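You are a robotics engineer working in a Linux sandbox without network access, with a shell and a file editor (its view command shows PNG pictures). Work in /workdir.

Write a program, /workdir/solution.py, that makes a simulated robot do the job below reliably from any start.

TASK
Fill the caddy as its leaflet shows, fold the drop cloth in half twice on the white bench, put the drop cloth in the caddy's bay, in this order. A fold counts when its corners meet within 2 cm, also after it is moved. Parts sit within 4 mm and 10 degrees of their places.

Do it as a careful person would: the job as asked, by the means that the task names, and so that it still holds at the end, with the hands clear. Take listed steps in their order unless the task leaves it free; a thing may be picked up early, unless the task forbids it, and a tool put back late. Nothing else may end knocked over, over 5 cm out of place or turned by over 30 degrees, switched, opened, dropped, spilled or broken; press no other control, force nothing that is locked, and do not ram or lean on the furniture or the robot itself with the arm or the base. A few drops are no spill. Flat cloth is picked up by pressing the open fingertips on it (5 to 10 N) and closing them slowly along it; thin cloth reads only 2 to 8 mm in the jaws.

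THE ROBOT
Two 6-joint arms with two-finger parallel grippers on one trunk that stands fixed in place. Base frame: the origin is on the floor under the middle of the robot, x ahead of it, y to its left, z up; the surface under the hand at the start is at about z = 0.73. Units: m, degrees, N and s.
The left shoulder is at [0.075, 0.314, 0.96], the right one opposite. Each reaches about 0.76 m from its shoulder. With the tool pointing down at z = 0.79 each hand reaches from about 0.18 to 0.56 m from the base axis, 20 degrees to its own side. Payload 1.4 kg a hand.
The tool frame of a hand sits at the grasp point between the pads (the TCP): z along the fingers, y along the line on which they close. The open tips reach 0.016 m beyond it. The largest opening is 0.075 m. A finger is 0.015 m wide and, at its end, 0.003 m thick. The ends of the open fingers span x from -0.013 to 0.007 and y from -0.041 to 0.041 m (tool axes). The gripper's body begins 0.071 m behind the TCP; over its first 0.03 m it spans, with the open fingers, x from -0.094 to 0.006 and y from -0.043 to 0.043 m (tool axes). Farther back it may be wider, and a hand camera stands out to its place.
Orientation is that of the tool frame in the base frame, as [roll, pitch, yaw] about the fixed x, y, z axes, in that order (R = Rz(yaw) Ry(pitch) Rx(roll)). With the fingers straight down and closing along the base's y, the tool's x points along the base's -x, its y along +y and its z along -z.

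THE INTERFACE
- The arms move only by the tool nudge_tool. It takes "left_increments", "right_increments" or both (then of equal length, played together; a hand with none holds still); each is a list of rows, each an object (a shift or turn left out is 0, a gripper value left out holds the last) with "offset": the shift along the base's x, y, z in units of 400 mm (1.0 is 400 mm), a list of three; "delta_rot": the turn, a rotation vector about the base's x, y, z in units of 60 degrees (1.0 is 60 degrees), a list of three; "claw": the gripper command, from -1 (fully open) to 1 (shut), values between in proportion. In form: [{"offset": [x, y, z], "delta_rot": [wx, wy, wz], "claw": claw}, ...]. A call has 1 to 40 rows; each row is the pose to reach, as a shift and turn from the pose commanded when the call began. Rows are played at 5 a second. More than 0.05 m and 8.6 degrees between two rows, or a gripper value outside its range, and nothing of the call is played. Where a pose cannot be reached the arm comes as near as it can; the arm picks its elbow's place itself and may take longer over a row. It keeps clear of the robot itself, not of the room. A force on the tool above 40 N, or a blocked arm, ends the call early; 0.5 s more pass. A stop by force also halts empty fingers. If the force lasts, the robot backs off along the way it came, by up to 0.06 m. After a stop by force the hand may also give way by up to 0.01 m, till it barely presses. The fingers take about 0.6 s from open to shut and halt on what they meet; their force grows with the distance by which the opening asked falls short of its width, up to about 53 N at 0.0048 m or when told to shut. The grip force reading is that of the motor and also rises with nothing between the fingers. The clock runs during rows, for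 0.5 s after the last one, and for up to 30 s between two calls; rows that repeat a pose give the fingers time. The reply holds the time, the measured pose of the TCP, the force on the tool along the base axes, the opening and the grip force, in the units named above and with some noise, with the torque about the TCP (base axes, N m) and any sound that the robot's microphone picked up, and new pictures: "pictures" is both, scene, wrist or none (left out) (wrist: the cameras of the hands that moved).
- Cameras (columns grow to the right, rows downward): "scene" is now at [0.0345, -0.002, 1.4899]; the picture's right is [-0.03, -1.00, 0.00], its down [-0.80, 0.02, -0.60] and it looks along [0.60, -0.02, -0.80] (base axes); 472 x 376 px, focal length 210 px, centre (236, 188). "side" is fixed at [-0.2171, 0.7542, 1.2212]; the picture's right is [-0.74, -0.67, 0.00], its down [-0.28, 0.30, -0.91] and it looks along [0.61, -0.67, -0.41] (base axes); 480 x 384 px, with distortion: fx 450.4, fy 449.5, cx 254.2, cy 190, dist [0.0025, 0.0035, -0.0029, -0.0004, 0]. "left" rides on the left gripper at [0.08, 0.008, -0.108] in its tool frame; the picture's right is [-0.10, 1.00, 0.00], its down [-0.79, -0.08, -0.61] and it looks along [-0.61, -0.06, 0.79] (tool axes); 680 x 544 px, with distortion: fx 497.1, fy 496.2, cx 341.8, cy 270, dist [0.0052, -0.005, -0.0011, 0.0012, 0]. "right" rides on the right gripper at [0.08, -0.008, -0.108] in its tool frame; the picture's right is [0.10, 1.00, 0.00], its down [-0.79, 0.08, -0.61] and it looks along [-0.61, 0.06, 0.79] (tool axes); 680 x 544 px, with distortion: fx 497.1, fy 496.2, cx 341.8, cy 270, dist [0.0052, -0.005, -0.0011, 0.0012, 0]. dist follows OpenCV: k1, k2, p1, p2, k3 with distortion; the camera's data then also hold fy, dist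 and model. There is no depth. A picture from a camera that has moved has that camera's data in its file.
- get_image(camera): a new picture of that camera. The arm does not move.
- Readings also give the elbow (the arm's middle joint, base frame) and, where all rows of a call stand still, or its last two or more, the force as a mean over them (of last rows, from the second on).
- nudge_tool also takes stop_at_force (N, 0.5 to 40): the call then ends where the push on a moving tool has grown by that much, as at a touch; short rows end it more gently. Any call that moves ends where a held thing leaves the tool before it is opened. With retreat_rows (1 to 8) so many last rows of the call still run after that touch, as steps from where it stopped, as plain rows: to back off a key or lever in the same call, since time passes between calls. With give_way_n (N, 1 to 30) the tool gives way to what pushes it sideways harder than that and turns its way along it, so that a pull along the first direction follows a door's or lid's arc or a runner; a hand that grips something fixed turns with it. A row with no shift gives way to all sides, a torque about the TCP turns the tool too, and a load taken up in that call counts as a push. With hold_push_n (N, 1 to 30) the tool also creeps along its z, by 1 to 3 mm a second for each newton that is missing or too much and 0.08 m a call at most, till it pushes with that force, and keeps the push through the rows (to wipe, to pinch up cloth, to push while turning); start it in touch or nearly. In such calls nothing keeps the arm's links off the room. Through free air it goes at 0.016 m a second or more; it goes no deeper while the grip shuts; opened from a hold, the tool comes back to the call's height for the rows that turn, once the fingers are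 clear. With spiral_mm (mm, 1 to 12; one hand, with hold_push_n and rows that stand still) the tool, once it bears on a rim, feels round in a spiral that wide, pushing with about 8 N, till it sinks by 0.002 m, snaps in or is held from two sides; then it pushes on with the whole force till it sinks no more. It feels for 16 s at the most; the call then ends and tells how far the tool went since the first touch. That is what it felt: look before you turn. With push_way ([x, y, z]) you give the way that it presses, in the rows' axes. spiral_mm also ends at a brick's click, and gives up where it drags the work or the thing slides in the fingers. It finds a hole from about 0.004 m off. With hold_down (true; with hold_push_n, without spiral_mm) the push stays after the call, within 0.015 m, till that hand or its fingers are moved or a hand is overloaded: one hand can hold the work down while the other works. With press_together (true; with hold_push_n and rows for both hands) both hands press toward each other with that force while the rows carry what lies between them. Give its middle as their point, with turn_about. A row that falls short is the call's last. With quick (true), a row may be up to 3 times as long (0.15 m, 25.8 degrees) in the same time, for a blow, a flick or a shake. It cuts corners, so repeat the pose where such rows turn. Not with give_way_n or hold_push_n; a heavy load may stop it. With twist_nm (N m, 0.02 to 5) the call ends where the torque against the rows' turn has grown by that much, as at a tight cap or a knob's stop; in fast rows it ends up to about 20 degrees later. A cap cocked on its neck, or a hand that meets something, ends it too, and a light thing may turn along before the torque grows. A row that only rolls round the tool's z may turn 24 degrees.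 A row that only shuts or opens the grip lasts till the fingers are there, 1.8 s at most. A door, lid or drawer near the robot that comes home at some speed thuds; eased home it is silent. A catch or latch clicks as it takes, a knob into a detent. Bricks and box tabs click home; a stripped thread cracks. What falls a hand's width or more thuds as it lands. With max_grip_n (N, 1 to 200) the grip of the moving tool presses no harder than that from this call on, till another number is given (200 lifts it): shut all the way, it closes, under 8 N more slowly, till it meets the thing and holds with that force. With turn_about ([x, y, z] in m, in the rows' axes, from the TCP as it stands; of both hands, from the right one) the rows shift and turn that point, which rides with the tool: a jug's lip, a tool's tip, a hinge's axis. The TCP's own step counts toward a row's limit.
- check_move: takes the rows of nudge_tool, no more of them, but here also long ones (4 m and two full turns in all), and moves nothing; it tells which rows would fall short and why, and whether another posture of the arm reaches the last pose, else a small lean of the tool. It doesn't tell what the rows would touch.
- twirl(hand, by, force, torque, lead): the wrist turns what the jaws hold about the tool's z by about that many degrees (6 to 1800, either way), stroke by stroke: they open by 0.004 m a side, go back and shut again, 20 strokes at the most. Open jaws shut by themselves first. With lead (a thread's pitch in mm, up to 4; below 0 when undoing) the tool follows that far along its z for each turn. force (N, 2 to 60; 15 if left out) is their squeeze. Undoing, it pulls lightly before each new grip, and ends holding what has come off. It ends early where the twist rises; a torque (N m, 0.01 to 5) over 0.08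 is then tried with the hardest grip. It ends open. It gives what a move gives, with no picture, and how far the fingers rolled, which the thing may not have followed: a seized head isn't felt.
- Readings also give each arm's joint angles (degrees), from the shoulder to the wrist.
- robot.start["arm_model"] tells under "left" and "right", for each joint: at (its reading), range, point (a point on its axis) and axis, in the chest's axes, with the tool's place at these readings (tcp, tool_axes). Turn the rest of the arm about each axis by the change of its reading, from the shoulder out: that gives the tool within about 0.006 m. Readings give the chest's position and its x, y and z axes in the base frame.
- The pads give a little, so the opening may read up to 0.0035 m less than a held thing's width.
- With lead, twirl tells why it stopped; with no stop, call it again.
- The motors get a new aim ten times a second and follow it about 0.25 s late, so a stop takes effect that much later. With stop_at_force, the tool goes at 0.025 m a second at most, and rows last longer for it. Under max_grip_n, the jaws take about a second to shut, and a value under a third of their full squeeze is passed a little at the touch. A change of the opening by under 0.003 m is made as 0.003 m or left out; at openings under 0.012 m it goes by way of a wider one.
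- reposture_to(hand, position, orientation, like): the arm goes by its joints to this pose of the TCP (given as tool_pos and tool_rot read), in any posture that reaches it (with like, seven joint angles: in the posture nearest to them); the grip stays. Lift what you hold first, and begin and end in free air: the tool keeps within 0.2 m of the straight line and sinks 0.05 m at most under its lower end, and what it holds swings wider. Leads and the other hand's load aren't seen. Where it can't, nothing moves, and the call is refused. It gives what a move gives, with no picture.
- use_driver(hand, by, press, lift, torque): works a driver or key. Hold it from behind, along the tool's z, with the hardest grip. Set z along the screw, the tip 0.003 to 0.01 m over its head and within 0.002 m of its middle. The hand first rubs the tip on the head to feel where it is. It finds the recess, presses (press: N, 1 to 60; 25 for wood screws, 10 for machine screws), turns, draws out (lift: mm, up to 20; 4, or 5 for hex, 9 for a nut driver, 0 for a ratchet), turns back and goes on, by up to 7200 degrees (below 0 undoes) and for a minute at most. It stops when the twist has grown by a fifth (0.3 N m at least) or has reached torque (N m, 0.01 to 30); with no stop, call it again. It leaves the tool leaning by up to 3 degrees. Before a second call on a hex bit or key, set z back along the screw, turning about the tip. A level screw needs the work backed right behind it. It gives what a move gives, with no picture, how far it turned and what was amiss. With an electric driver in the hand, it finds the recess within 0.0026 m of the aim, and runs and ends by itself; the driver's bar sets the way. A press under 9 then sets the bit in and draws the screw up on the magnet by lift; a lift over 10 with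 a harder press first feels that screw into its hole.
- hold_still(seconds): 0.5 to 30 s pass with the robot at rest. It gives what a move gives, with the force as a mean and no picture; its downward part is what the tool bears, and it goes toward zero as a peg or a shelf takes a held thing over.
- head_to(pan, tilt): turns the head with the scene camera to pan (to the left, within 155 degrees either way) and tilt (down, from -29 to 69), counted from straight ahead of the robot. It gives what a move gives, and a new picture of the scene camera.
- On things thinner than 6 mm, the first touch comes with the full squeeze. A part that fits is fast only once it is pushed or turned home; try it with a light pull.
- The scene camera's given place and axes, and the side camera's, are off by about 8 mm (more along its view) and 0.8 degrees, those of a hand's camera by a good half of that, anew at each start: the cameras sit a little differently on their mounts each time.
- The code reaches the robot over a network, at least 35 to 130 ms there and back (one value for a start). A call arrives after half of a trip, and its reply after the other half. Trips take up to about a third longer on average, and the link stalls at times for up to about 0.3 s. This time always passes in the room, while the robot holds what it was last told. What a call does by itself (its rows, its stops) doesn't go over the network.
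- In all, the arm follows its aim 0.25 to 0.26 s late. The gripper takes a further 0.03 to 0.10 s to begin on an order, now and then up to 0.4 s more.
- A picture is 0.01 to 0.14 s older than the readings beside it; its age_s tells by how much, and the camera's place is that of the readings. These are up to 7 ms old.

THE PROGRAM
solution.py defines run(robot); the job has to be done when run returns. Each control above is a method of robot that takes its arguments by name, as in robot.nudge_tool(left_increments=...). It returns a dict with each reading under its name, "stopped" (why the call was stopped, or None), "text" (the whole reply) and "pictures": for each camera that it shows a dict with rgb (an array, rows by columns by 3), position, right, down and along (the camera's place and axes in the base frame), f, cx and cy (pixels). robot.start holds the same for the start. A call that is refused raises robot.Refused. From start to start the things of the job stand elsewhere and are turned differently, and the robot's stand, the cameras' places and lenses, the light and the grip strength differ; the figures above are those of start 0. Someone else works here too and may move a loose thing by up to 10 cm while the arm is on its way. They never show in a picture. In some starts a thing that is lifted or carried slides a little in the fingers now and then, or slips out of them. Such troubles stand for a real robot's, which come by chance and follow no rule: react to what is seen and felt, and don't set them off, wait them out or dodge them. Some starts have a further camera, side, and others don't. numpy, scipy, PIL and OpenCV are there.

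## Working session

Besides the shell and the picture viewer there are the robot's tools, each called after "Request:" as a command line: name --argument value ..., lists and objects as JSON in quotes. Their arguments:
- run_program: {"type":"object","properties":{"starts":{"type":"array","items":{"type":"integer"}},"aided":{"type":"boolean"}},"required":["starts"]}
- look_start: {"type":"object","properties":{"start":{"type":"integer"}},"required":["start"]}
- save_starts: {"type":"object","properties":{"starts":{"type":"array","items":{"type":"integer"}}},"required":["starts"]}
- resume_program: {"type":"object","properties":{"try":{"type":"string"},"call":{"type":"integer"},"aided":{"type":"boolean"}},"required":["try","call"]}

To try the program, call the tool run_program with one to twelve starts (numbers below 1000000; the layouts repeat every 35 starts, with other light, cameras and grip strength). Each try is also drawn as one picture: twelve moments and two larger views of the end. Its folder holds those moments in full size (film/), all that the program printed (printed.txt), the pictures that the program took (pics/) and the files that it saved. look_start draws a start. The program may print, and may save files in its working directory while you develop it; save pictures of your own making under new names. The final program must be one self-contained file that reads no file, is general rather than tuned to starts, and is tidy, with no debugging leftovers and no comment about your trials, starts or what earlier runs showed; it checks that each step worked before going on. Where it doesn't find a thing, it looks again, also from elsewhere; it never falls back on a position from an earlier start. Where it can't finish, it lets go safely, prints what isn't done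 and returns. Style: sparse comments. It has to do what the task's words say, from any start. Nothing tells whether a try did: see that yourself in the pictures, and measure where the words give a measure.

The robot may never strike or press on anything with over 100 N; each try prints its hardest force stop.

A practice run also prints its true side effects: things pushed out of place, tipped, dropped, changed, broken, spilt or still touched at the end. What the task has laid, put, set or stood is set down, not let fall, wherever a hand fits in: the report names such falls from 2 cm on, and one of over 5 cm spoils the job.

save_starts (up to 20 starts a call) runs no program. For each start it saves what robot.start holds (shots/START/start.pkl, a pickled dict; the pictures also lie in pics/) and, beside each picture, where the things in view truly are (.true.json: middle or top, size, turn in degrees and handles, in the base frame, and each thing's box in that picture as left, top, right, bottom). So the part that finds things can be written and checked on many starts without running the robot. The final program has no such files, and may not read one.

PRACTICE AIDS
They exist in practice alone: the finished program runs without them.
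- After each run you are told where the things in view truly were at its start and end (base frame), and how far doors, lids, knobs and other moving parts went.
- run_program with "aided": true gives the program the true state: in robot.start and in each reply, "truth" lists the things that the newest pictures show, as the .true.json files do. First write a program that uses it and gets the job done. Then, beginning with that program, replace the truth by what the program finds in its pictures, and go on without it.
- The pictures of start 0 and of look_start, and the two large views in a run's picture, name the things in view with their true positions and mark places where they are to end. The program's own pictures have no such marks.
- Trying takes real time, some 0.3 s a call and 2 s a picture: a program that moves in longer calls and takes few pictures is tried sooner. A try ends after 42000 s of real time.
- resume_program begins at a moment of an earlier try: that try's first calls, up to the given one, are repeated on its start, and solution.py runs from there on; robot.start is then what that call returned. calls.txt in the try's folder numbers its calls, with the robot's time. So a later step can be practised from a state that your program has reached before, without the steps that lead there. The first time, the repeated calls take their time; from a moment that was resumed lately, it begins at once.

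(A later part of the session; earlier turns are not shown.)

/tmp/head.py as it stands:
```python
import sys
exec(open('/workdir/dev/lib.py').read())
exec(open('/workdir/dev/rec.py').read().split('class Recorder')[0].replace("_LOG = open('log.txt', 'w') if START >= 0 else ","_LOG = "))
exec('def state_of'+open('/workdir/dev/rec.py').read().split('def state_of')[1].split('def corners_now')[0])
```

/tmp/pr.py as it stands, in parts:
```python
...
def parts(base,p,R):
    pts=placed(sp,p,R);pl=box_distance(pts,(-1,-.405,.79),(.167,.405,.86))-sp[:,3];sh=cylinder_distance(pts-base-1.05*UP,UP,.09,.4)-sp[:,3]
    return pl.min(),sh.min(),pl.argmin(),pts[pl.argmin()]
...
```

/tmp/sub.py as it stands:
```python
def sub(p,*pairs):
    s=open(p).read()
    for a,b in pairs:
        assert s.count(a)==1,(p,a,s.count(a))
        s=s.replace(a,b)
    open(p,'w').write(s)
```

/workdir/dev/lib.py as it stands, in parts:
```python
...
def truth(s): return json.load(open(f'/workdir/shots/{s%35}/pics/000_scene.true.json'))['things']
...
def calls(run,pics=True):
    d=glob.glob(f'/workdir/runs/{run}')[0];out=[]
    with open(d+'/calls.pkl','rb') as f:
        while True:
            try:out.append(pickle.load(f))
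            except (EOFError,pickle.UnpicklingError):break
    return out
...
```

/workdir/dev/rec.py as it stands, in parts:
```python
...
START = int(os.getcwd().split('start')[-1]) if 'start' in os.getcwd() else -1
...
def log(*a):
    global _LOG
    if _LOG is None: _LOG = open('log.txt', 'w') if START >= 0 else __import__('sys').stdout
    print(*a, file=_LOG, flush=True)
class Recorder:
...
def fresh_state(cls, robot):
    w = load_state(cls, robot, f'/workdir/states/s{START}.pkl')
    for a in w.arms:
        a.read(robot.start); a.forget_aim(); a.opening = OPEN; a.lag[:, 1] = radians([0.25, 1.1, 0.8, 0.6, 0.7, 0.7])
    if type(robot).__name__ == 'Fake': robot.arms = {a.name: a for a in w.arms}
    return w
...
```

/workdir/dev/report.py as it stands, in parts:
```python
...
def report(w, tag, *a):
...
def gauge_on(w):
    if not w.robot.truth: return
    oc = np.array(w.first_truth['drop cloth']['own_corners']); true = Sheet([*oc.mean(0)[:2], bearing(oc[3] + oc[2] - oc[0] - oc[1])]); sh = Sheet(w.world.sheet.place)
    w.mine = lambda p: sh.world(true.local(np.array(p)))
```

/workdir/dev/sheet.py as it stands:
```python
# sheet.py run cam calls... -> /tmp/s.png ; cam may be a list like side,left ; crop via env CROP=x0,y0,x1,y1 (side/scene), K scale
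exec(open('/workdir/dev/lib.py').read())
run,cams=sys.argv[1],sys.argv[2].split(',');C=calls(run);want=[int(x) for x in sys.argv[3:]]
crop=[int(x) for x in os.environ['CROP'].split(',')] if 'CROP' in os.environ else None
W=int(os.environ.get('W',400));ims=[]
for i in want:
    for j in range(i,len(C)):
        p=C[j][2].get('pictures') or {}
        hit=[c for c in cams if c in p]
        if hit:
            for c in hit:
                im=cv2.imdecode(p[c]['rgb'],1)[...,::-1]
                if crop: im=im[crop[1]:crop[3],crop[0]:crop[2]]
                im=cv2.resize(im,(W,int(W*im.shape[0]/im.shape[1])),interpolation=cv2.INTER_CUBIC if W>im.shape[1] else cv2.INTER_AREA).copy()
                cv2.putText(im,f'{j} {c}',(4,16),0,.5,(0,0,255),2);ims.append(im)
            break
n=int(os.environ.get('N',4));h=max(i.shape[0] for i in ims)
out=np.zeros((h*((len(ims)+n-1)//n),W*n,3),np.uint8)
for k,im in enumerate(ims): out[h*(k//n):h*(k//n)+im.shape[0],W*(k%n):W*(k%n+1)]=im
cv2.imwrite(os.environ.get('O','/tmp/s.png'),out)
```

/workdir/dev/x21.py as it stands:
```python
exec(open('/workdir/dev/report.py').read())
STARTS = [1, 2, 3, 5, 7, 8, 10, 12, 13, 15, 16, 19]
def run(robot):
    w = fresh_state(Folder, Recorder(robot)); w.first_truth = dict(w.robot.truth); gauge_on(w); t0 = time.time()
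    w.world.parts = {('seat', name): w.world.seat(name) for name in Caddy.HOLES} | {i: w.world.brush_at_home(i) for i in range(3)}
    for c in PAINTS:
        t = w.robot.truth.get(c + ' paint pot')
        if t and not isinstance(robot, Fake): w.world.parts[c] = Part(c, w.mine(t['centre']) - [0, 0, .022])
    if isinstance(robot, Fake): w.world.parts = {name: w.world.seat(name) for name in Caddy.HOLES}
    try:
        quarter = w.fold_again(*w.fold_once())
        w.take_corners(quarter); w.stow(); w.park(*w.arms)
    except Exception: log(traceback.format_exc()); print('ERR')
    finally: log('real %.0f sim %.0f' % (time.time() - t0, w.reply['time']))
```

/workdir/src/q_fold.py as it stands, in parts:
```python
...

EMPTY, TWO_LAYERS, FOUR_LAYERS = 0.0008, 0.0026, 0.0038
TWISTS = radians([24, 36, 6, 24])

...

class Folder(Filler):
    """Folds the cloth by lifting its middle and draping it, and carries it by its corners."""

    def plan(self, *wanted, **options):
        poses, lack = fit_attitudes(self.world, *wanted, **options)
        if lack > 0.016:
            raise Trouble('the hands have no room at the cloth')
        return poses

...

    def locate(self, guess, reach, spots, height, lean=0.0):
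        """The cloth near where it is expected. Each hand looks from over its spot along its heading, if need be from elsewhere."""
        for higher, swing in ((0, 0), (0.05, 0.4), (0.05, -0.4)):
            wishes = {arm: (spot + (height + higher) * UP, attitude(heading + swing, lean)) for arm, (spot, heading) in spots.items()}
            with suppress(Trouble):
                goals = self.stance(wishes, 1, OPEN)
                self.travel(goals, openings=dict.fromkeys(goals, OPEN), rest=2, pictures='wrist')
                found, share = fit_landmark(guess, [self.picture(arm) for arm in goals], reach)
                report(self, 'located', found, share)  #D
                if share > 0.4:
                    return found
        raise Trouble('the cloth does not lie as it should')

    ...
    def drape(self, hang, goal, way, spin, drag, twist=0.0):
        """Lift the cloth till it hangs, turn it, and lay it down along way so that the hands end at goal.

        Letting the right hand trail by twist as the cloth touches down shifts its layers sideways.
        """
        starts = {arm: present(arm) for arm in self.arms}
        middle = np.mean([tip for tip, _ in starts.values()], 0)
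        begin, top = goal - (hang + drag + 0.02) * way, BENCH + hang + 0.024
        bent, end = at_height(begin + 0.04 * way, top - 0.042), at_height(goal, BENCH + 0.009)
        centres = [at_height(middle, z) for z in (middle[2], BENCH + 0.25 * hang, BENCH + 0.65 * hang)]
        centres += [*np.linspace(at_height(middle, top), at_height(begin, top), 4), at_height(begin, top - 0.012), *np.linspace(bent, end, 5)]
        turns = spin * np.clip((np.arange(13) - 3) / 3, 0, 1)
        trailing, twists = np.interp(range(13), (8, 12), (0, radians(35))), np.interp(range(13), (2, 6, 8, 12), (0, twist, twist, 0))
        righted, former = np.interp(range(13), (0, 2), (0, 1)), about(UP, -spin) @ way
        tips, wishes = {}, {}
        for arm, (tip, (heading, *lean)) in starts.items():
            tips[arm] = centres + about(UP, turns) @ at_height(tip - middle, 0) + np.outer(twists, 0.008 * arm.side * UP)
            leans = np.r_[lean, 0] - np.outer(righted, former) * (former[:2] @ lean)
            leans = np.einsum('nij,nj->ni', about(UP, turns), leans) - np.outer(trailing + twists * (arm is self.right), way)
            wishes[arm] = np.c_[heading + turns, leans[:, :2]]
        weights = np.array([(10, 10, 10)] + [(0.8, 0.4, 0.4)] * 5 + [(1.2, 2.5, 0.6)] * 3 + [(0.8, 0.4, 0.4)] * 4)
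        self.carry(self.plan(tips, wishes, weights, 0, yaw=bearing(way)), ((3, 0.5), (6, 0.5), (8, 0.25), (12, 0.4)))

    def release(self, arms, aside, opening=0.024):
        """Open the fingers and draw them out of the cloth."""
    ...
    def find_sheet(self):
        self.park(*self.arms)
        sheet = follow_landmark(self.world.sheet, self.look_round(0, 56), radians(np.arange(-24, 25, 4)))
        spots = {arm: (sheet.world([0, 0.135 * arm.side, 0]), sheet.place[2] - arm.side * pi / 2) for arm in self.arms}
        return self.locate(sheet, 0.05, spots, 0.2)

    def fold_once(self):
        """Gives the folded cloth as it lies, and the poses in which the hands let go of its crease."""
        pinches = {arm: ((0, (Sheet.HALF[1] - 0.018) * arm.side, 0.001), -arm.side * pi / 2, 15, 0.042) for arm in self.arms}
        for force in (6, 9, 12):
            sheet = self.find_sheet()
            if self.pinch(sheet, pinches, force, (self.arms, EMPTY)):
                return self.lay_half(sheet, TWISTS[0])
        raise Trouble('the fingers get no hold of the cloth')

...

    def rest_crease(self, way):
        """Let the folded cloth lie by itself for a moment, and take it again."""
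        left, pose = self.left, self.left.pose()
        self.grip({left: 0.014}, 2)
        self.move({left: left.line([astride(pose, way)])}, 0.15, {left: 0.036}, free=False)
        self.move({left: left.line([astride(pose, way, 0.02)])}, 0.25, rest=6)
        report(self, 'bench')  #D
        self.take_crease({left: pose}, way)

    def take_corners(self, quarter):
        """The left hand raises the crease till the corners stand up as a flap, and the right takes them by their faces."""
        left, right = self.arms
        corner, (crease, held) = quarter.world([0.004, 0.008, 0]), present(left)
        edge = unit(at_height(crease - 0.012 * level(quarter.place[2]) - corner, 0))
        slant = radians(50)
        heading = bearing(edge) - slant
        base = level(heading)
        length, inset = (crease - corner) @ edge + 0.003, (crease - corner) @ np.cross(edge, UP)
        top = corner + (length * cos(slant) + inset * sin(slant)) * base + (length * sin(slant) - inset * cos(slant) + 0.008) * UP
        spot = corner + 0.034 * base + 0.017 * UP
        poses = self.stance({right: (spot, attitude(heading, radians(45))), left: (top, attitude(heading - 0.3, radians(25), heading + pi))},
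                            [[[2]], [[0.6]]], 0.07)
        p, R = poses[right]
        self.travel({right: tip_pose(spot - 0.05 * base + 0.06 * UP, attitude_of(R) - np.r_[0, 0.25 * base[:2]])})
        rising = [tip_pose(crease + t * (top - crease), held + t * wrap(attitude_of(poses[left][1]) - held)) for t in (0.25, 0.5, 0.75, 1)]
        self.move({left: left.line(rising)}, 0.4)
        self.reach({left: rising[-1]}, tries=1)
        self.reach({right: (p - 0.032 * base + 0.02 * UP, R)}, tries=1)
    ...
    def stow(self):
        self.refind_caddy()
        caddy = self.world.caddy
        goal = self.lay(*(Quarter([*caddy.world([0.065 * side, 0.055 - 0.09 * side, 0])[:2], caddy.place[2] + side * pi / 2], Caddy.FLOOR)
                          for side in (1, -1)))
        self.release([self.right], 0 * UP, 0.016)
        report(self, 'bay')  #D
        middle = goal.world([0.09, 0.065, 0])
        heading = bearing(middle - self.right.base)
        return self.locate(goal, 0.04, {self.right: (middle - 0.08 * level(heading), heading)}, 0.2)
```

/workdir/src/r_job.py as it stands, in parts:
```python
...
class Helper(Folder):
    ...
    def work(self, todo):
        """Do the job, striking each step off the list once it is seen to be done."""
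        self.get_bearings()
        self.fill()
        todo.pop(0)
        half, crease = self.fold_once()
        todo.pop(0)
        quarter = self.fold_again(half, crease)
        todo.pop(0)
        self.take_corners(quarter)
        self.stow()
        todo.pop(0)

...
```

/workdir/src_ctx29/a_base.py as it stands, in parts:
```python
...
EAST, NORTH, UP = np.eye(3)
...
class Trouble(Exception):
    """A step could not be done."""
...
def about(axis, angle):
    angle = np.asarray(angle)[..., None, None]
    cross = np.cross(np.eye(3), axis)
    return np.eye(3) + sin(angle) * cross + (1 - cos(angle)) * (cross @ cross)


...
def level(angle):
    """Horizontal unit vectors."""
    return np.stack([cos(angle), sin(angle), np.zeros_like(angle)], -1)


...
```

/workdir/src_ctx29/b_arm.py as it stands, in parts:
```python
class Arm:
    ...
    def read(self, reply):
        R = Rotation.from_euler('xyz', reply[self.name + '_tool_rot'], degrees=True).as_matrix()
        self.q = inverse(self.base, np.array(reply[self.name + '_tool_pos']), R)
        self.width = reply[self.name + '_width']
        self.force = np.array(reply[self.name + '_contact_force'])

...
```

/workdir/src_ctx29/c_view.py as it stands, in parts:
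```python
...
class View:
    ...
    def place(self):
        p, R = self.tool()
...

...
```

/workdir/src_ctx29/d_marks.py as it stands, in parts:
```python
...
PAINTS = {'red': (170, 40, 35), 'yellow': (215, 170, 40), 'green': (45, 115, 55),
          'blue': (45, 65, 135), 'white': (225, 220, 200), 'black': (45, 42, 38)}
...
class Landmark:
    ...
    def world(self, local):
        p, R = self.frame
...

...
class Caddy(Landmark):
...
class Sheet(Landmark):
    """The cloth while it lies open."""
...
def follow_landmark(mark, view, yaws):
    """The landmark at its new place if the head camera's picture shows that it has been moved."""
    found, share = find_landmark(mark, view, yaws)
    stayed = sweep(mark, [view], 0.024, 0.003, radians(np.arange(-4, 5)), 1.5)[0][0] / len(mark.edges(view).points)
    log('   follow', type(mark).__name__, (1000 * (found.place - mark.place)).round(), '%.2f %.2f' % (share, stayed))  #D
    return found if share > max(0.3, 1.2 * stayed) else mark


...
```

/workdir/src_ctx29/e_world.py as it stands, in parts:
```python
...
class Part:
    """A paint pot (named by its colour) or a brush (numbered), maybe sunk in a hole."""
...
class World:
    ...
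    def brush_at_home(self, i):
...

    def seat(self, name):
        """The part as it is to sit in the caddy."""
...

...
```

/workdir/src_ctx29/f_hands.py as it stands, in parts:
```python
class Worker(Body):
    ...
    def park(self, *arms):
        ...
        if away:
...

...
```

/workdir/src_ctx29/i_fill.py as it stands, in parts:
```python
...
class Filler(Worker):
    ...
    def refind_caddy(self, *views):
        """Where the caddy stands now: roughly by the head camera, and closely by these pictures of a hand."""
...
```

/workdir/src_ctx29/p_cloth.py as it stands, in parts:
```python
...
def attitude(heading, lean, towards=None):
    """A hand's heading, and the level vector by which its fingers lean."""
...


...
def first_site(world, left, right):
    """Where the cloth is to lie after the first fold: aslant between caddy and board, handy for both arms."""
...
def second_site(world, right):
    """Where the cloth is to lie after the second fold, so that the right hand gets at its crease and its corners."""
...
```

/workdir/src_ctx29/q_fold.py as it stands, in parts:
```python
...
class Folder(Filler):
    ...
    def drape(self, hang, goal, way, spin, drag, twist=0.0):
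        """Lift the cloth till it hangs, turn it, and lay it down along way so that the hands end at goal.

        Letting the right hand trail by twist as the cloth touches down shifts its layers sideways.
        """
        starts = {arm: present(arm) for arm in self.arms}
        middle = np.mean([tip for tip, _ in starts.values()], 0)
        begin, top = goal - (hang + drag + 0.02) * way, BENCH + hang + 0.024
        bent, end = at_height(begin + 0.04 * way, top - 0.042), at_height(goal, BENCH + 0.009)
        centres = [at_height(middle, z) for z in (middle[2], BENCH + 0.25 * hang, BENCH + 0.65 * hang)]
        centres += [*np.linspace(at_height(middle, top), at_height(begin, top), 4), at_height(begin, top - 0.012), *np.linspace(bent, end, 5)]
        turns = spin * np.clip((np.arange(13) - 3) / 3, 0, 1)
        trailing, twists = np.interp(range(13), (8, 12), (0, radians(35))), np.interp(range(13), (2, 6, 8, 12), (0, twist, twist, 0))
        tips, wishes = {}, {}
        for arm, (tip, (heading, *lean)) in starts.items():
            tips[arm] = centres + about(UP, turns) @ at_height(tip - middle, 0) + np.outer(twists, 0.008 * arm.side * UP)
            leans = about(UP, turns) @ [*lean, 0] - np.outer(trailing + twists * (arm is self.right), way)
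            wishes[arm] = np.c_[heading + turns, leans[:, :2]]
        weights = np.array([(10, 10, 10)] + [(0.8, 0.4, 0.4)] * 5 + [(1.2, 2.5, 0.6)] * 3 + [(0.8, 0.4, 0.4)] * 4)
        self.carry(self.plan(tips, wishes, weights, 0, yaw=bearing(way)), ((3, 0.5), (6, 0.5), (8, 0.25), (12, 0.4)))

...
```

```bash
cd /workdir; cat > /tmp/v.py <<'E'
exec(open("/tmp/head.py").read())
for run,s,ns in (('040',12,(96,97,98,108,109,110)),('040',8,(106,107))):
    c=calls(f'{run}_start{s}'); last=None
    for i,(n,k,r) in enumerate(c):
        if n!='nudge_tool': continue
        if i in ns and k.get('right_increments'):
            rows=k['right_increments']; o=np.array([x['offset'] for x in rows])*400
            print(s,i,len(rows),'dt %.2f'%(r['time']-last['time']),'cmd',o[-1].round(),'got',(1000*(np.array(r['right_tool_pos'])-last['right_tool_pos'])).round(),'steps',norm(np.diff(o,axis=0),axis=1).round().tolist(),r['right_contact_force'],r['stopped'],[l for l in r['text'].split('\n') if not any(l.startswith(x) for x in ('left','right_','chest','head','time','right j'))])
        last=r
E
OMP_NUM_THREADS=1 python /tmp/v.py; W=500 N=3 python dev/sheet.py 040_start12 side,scene 106 109
```

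```text
12 96 7 dt 2.20 cmd [-7.  4. 99.] got [-7. -2. 79.] steps [15.0, 14.0, 20.0, 15.0, 6.0, 5.0] [4.5, 2.4, -1.5] None []
12 108 20 dt 4.80 cmd [-219. -157.    8.] got [-229. -164.   12.] steps [10.0, 12.0, 13.0, 14.0, 15.0, 16.0, 17.0, 18.0, 18.0, 19.0, 20.0, 20.0, 21.0, 21.0, 21.0, 11.0, 5.0, 0.0, 0.0] [0.2, 0.3, -2.3] None []
12 109 5 dt 1.70 cmd [ 61.  35. -33.] got [ 68.  41. -20.] steps [24.0, 24.0, 12.0, 6.0] [-2.4, 0.7, 1.1] None []
8 106 20 dt 5.10 cmd [-208. -148.   -5.] got [-210. -149.    4.] steps [11.0, 12.0, 13.0, 14.0, 15.0, 16.0, 16.0, 17.0, 18.0, 18.0, 19.0, 19.0, 19.0, 20.0, 20.0, 10.0, 5.0, 0.0, 0.0] [3.8, 3.7, -0.4] None []
8 107 4 dt 2.10 cmd [ 11.  22. -23.] got [  9.  17. -25.] steps [15.0, 6.0, 3.0] [3.9, 2.4, -1.2] None []
```

```bash
cd /workdir; cp -r src src_hang_anew; cat > /tmp/e.py <<'E'
exec(open('/tmp/sub.py').read())
s=open('src/q_fold.py').read()
old=open('src_ctx29/q_fold.py').read()
a=s.index("    def fold_once("); b=s.index("    def take_corners(")
rest=old[old.index("    def rest_crease("):old.index("    def take_corners(")]
s=s[:a]+'''    def find_half(self, guess):
        self.park(self.right)
        return self.locate(guess, 0.06, {self.left: (guess.world([-0.02, 0, 0]), guess.place[2])}, 0.17)

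    def fold_once(self):
        """Gives the folded cloth as it lies."""
        pinches = {arm: ((0, (Sheet.HALF[1] - 0.018) * arm.side, 0.001), -arm.side * pi / 2, 15, 0.042) for arm in self.arms}
        for force in (6, 9, 12):
            sheet = self.find_sheet()
            if self.pinch(sheet, pinches, force, (self.arms, EMPTY)):
                break
        else:
            raise Trouble('the fingers get no hold of the cloth')
        site = first_site(self.world, *self.arms)
        yaw, way = site.place[2], level(site.place[2])
        self.drape(0.1855, site.world([0.185, 0, 0]), way, yaw - sheet.place[2], 0.03, radians(26))
        self.release(self.arms, way)
        return self.find_half(site)

    def fold_again(self, half):
        """The left hand keeps hold of the new crease. Gives the folded cloth as it lies."""
        left, right = self.arms
        for aside in (0, 0, -0.0015, 0.0015, 0):
            pinches = {right: ((0.178, -0.0005, 0.003), pi, 26, 0.043), left: ((0.019, aside - 0.0003, 0.002), 0, 27, 0.042)}
            if self.pinch(half, pinches, 9, ([left], TWO_LAYERS), ([right], EMPTY)):
                break
            half = self.find_half(half)
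        else:
            raise Trouble('the fingers get no hold of both layers of the cloth')
        report(self, 'pinched')  #D
        site = second_site(self.world, right)
        yaw, way = site.place[2], level(site.place[2] + pi / 2)
        self.drape(0.128, site.world([0.0915, 0.135, 0]), way, yaw - half.place[2], 0.025)
        self.release([right], way)
        self.park(right)
        self.refind_caddy()
        self.rest_crease(way)
        return self.locate(site, 0.03, {right: (site.world([0.005, -0.005, 0]), yaw + 0.7)}, 0.09)

'''+rest+s[b:]
a=s.index("TWISTS = "); b=s.index("class Folder")
s=s[:a]+'\n\n'+s[b:]
open('src/q_fold.py','w').write(s)
sub('src/q_fold.py',("0.0008, 0.0026, 0.0038","0.0008, 0.00305, 0.0038"),
("""        righted, former = np.interp(range(13), (0, 2), (0, 1)), about(UP, -spin) @ way
""",""),
("""            leans = np.r_[lean, 0] - np.outer(righted, former) * (former[:2] @ lean)
            leans = np.einsum('nij,nj->ni', about(UP, turns), leans) - np.outer(trailing + twists * (arm is self.right), way)
""","""            leans = about(UP, turns) @ [*lean, 0] - np.outer(trailing + twists * (arm is self.right), way)
"""),
("def locate(self, guess, reach, spots, height, lean=0.0):","def locate(self, guess, reach, spots, height):"),
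("attitude(heading + swing, lean))","attitude(heading + swing, 0))"),
("""        self.refind_caddy()
        caddy = self.world.caddy""","""        caddy = self.world.caddy"""),
("corner + 0.034 * base","corner + 0.031 * base"))
sub('src/r_job.py',("""        half, crease = self.fold_once()
        todo.pop(0)
        quarter = self.fold_again(half, crease)
""","""        half = self.fold_once()
        todo.pop(0)
        quarter = self.fold_again(half)
"""))
sub('src/d_marks.py',("max(0.3, 1.2 * stayed)","max(0.4, 1.2 * stayed)"))
E
python /tmp/e.py; sed -i 's/w.fold_again(\*w.fold_once())/w.fold_again(w.fold_once())/' dev/x21.py; grep -h "follow Sheet" runs/03[5-9]*/log.txt runs/040*/log.txt | awk '{print $(NF-1)}' | sort | uniq -c | tr '\n' ' '; sed -n 1,12p src/q_fold.py
cat > dev/x27.py <<'E'
exec(open('/workdir/dev/report.py').read())
FORCED = {1: 2, 2: 2, 12: 1, 18: 1, 16: 1, 10: 1, 7: 2, 13: 2, 3: 1, 9: 0, 19: 2, 15: 1}
class Try(Folder):
    tries = 0
    def pinch(s, cloth, pinches, force, *turns):
        if type(cloth) is Half:
            s.tries += 1
            if s.tries <= FORCED[START]: turns = ((turns[0][0], 1),); log('   FORCED')
            p = pinches[s.left]; pinches = {**pinches, s.left: ((p[0][0], -.0003 if s.tries <= FORCED[START] + 1 else p[0][1], p[0][2]), *p[1:])}
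        return super().pinch(cloth, pinches, force, *turns)
def run(robot):
    w = fresh_state(Try, Recorder(robot)); w.first_truth = dict(w.robot.truth); gauge_on(w); t0 = time.time()
    w.world.parts = {('seat', name): w.world.seat(name) for name in Caddy.HOLES} | {i: w.world.brush_at_home(i) for i in range(3)}
    for c in PAINTS:
        t = w.robot.truth.get(c + ' paint pot')
        if t and not isinstance(robot, Fake): w.world.parts[c] = Part(c, w.mine(t['centre']) - [0, 0, .022])
    if isinstance(robot, Fake): w.world.parts = {name: w.world.seat(name) for name in Caddy.HOLES}
    try:
        quarter = w.fold_again(w.fold_once())
        w.take_corners(quarter); w.stow(); w.park(*w.arms)
    except Exception: log(traceback.format_exc()); print('ERR')
    finally: log('real %.0f sim %.0f' % (time.time() - t0, w.reply['time']))
E
./mk.sh x27; HIDE="GAPS 0.00[0-3]\|STATE\|SITE" A="1 2 12 18 3 9" B="16 10 7 13 19 15" dev/dc.sh x27 | cut -c1-400
```

```text
      1 0.53       1 0.57       1 0.68       3 0.69       1 0.70       2 0.71       1 0.72       1 0.75       2 0.76       1 0.78       1 0.79       1 0.80       1 0.81       6 0.82       1 0.83      10 0.84       7 0.85       7 0.86       4 0.87       3 0.88       1 0.90       7 0.93       4 0.94 

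# -------------------------------------------------------- folding the cloth

EMPTY, TWO_LAYERS, FOUR_LAYERS = 0.0008, 0.00305, 0.0038


class Folder(Filler):
    """Folds the cloth by lifting its middle and draping it, and carries it by its corners."""

    def plan(self, *wanted, **options):
        poses, lack = fit_attitudes(self.world, *wanted, **options)
names ok

-- 1; cost 0.64;real 10 sim 275;
-- 2; cost 0.85;real 10 sim 276;
-- 12; cost 0.46;real 11 sim 221;
-- 18; 0.008 ((8), (11)) 7/18 42/22 33/19 24/31; cost 0.66;real 12 sim 235;
-- 3; cost 0.50;real 11 sim 236;
-- 9; cost 0.49;real 9 sim 181;
-- 16; cost 0.48;real 9 sim 226;
-- 10; cost 0.50;real 9 sim 238;
-- 7; cost 0.57;real 8 sim 260;
-- 13; 0.008 ((8), (11)) -11/22 30/30 17/16 16/21; cost 0.51;real 19 sim 274;
-- 19; 0.012 ((8), (11)) 9/16 44/33 33/15 30/25; cost 0.59;real 14 sim 275;
-- 15; 0.004 -9/17 17/33 6/14 7/21; cost 0.52;real 8 sim 219;
```

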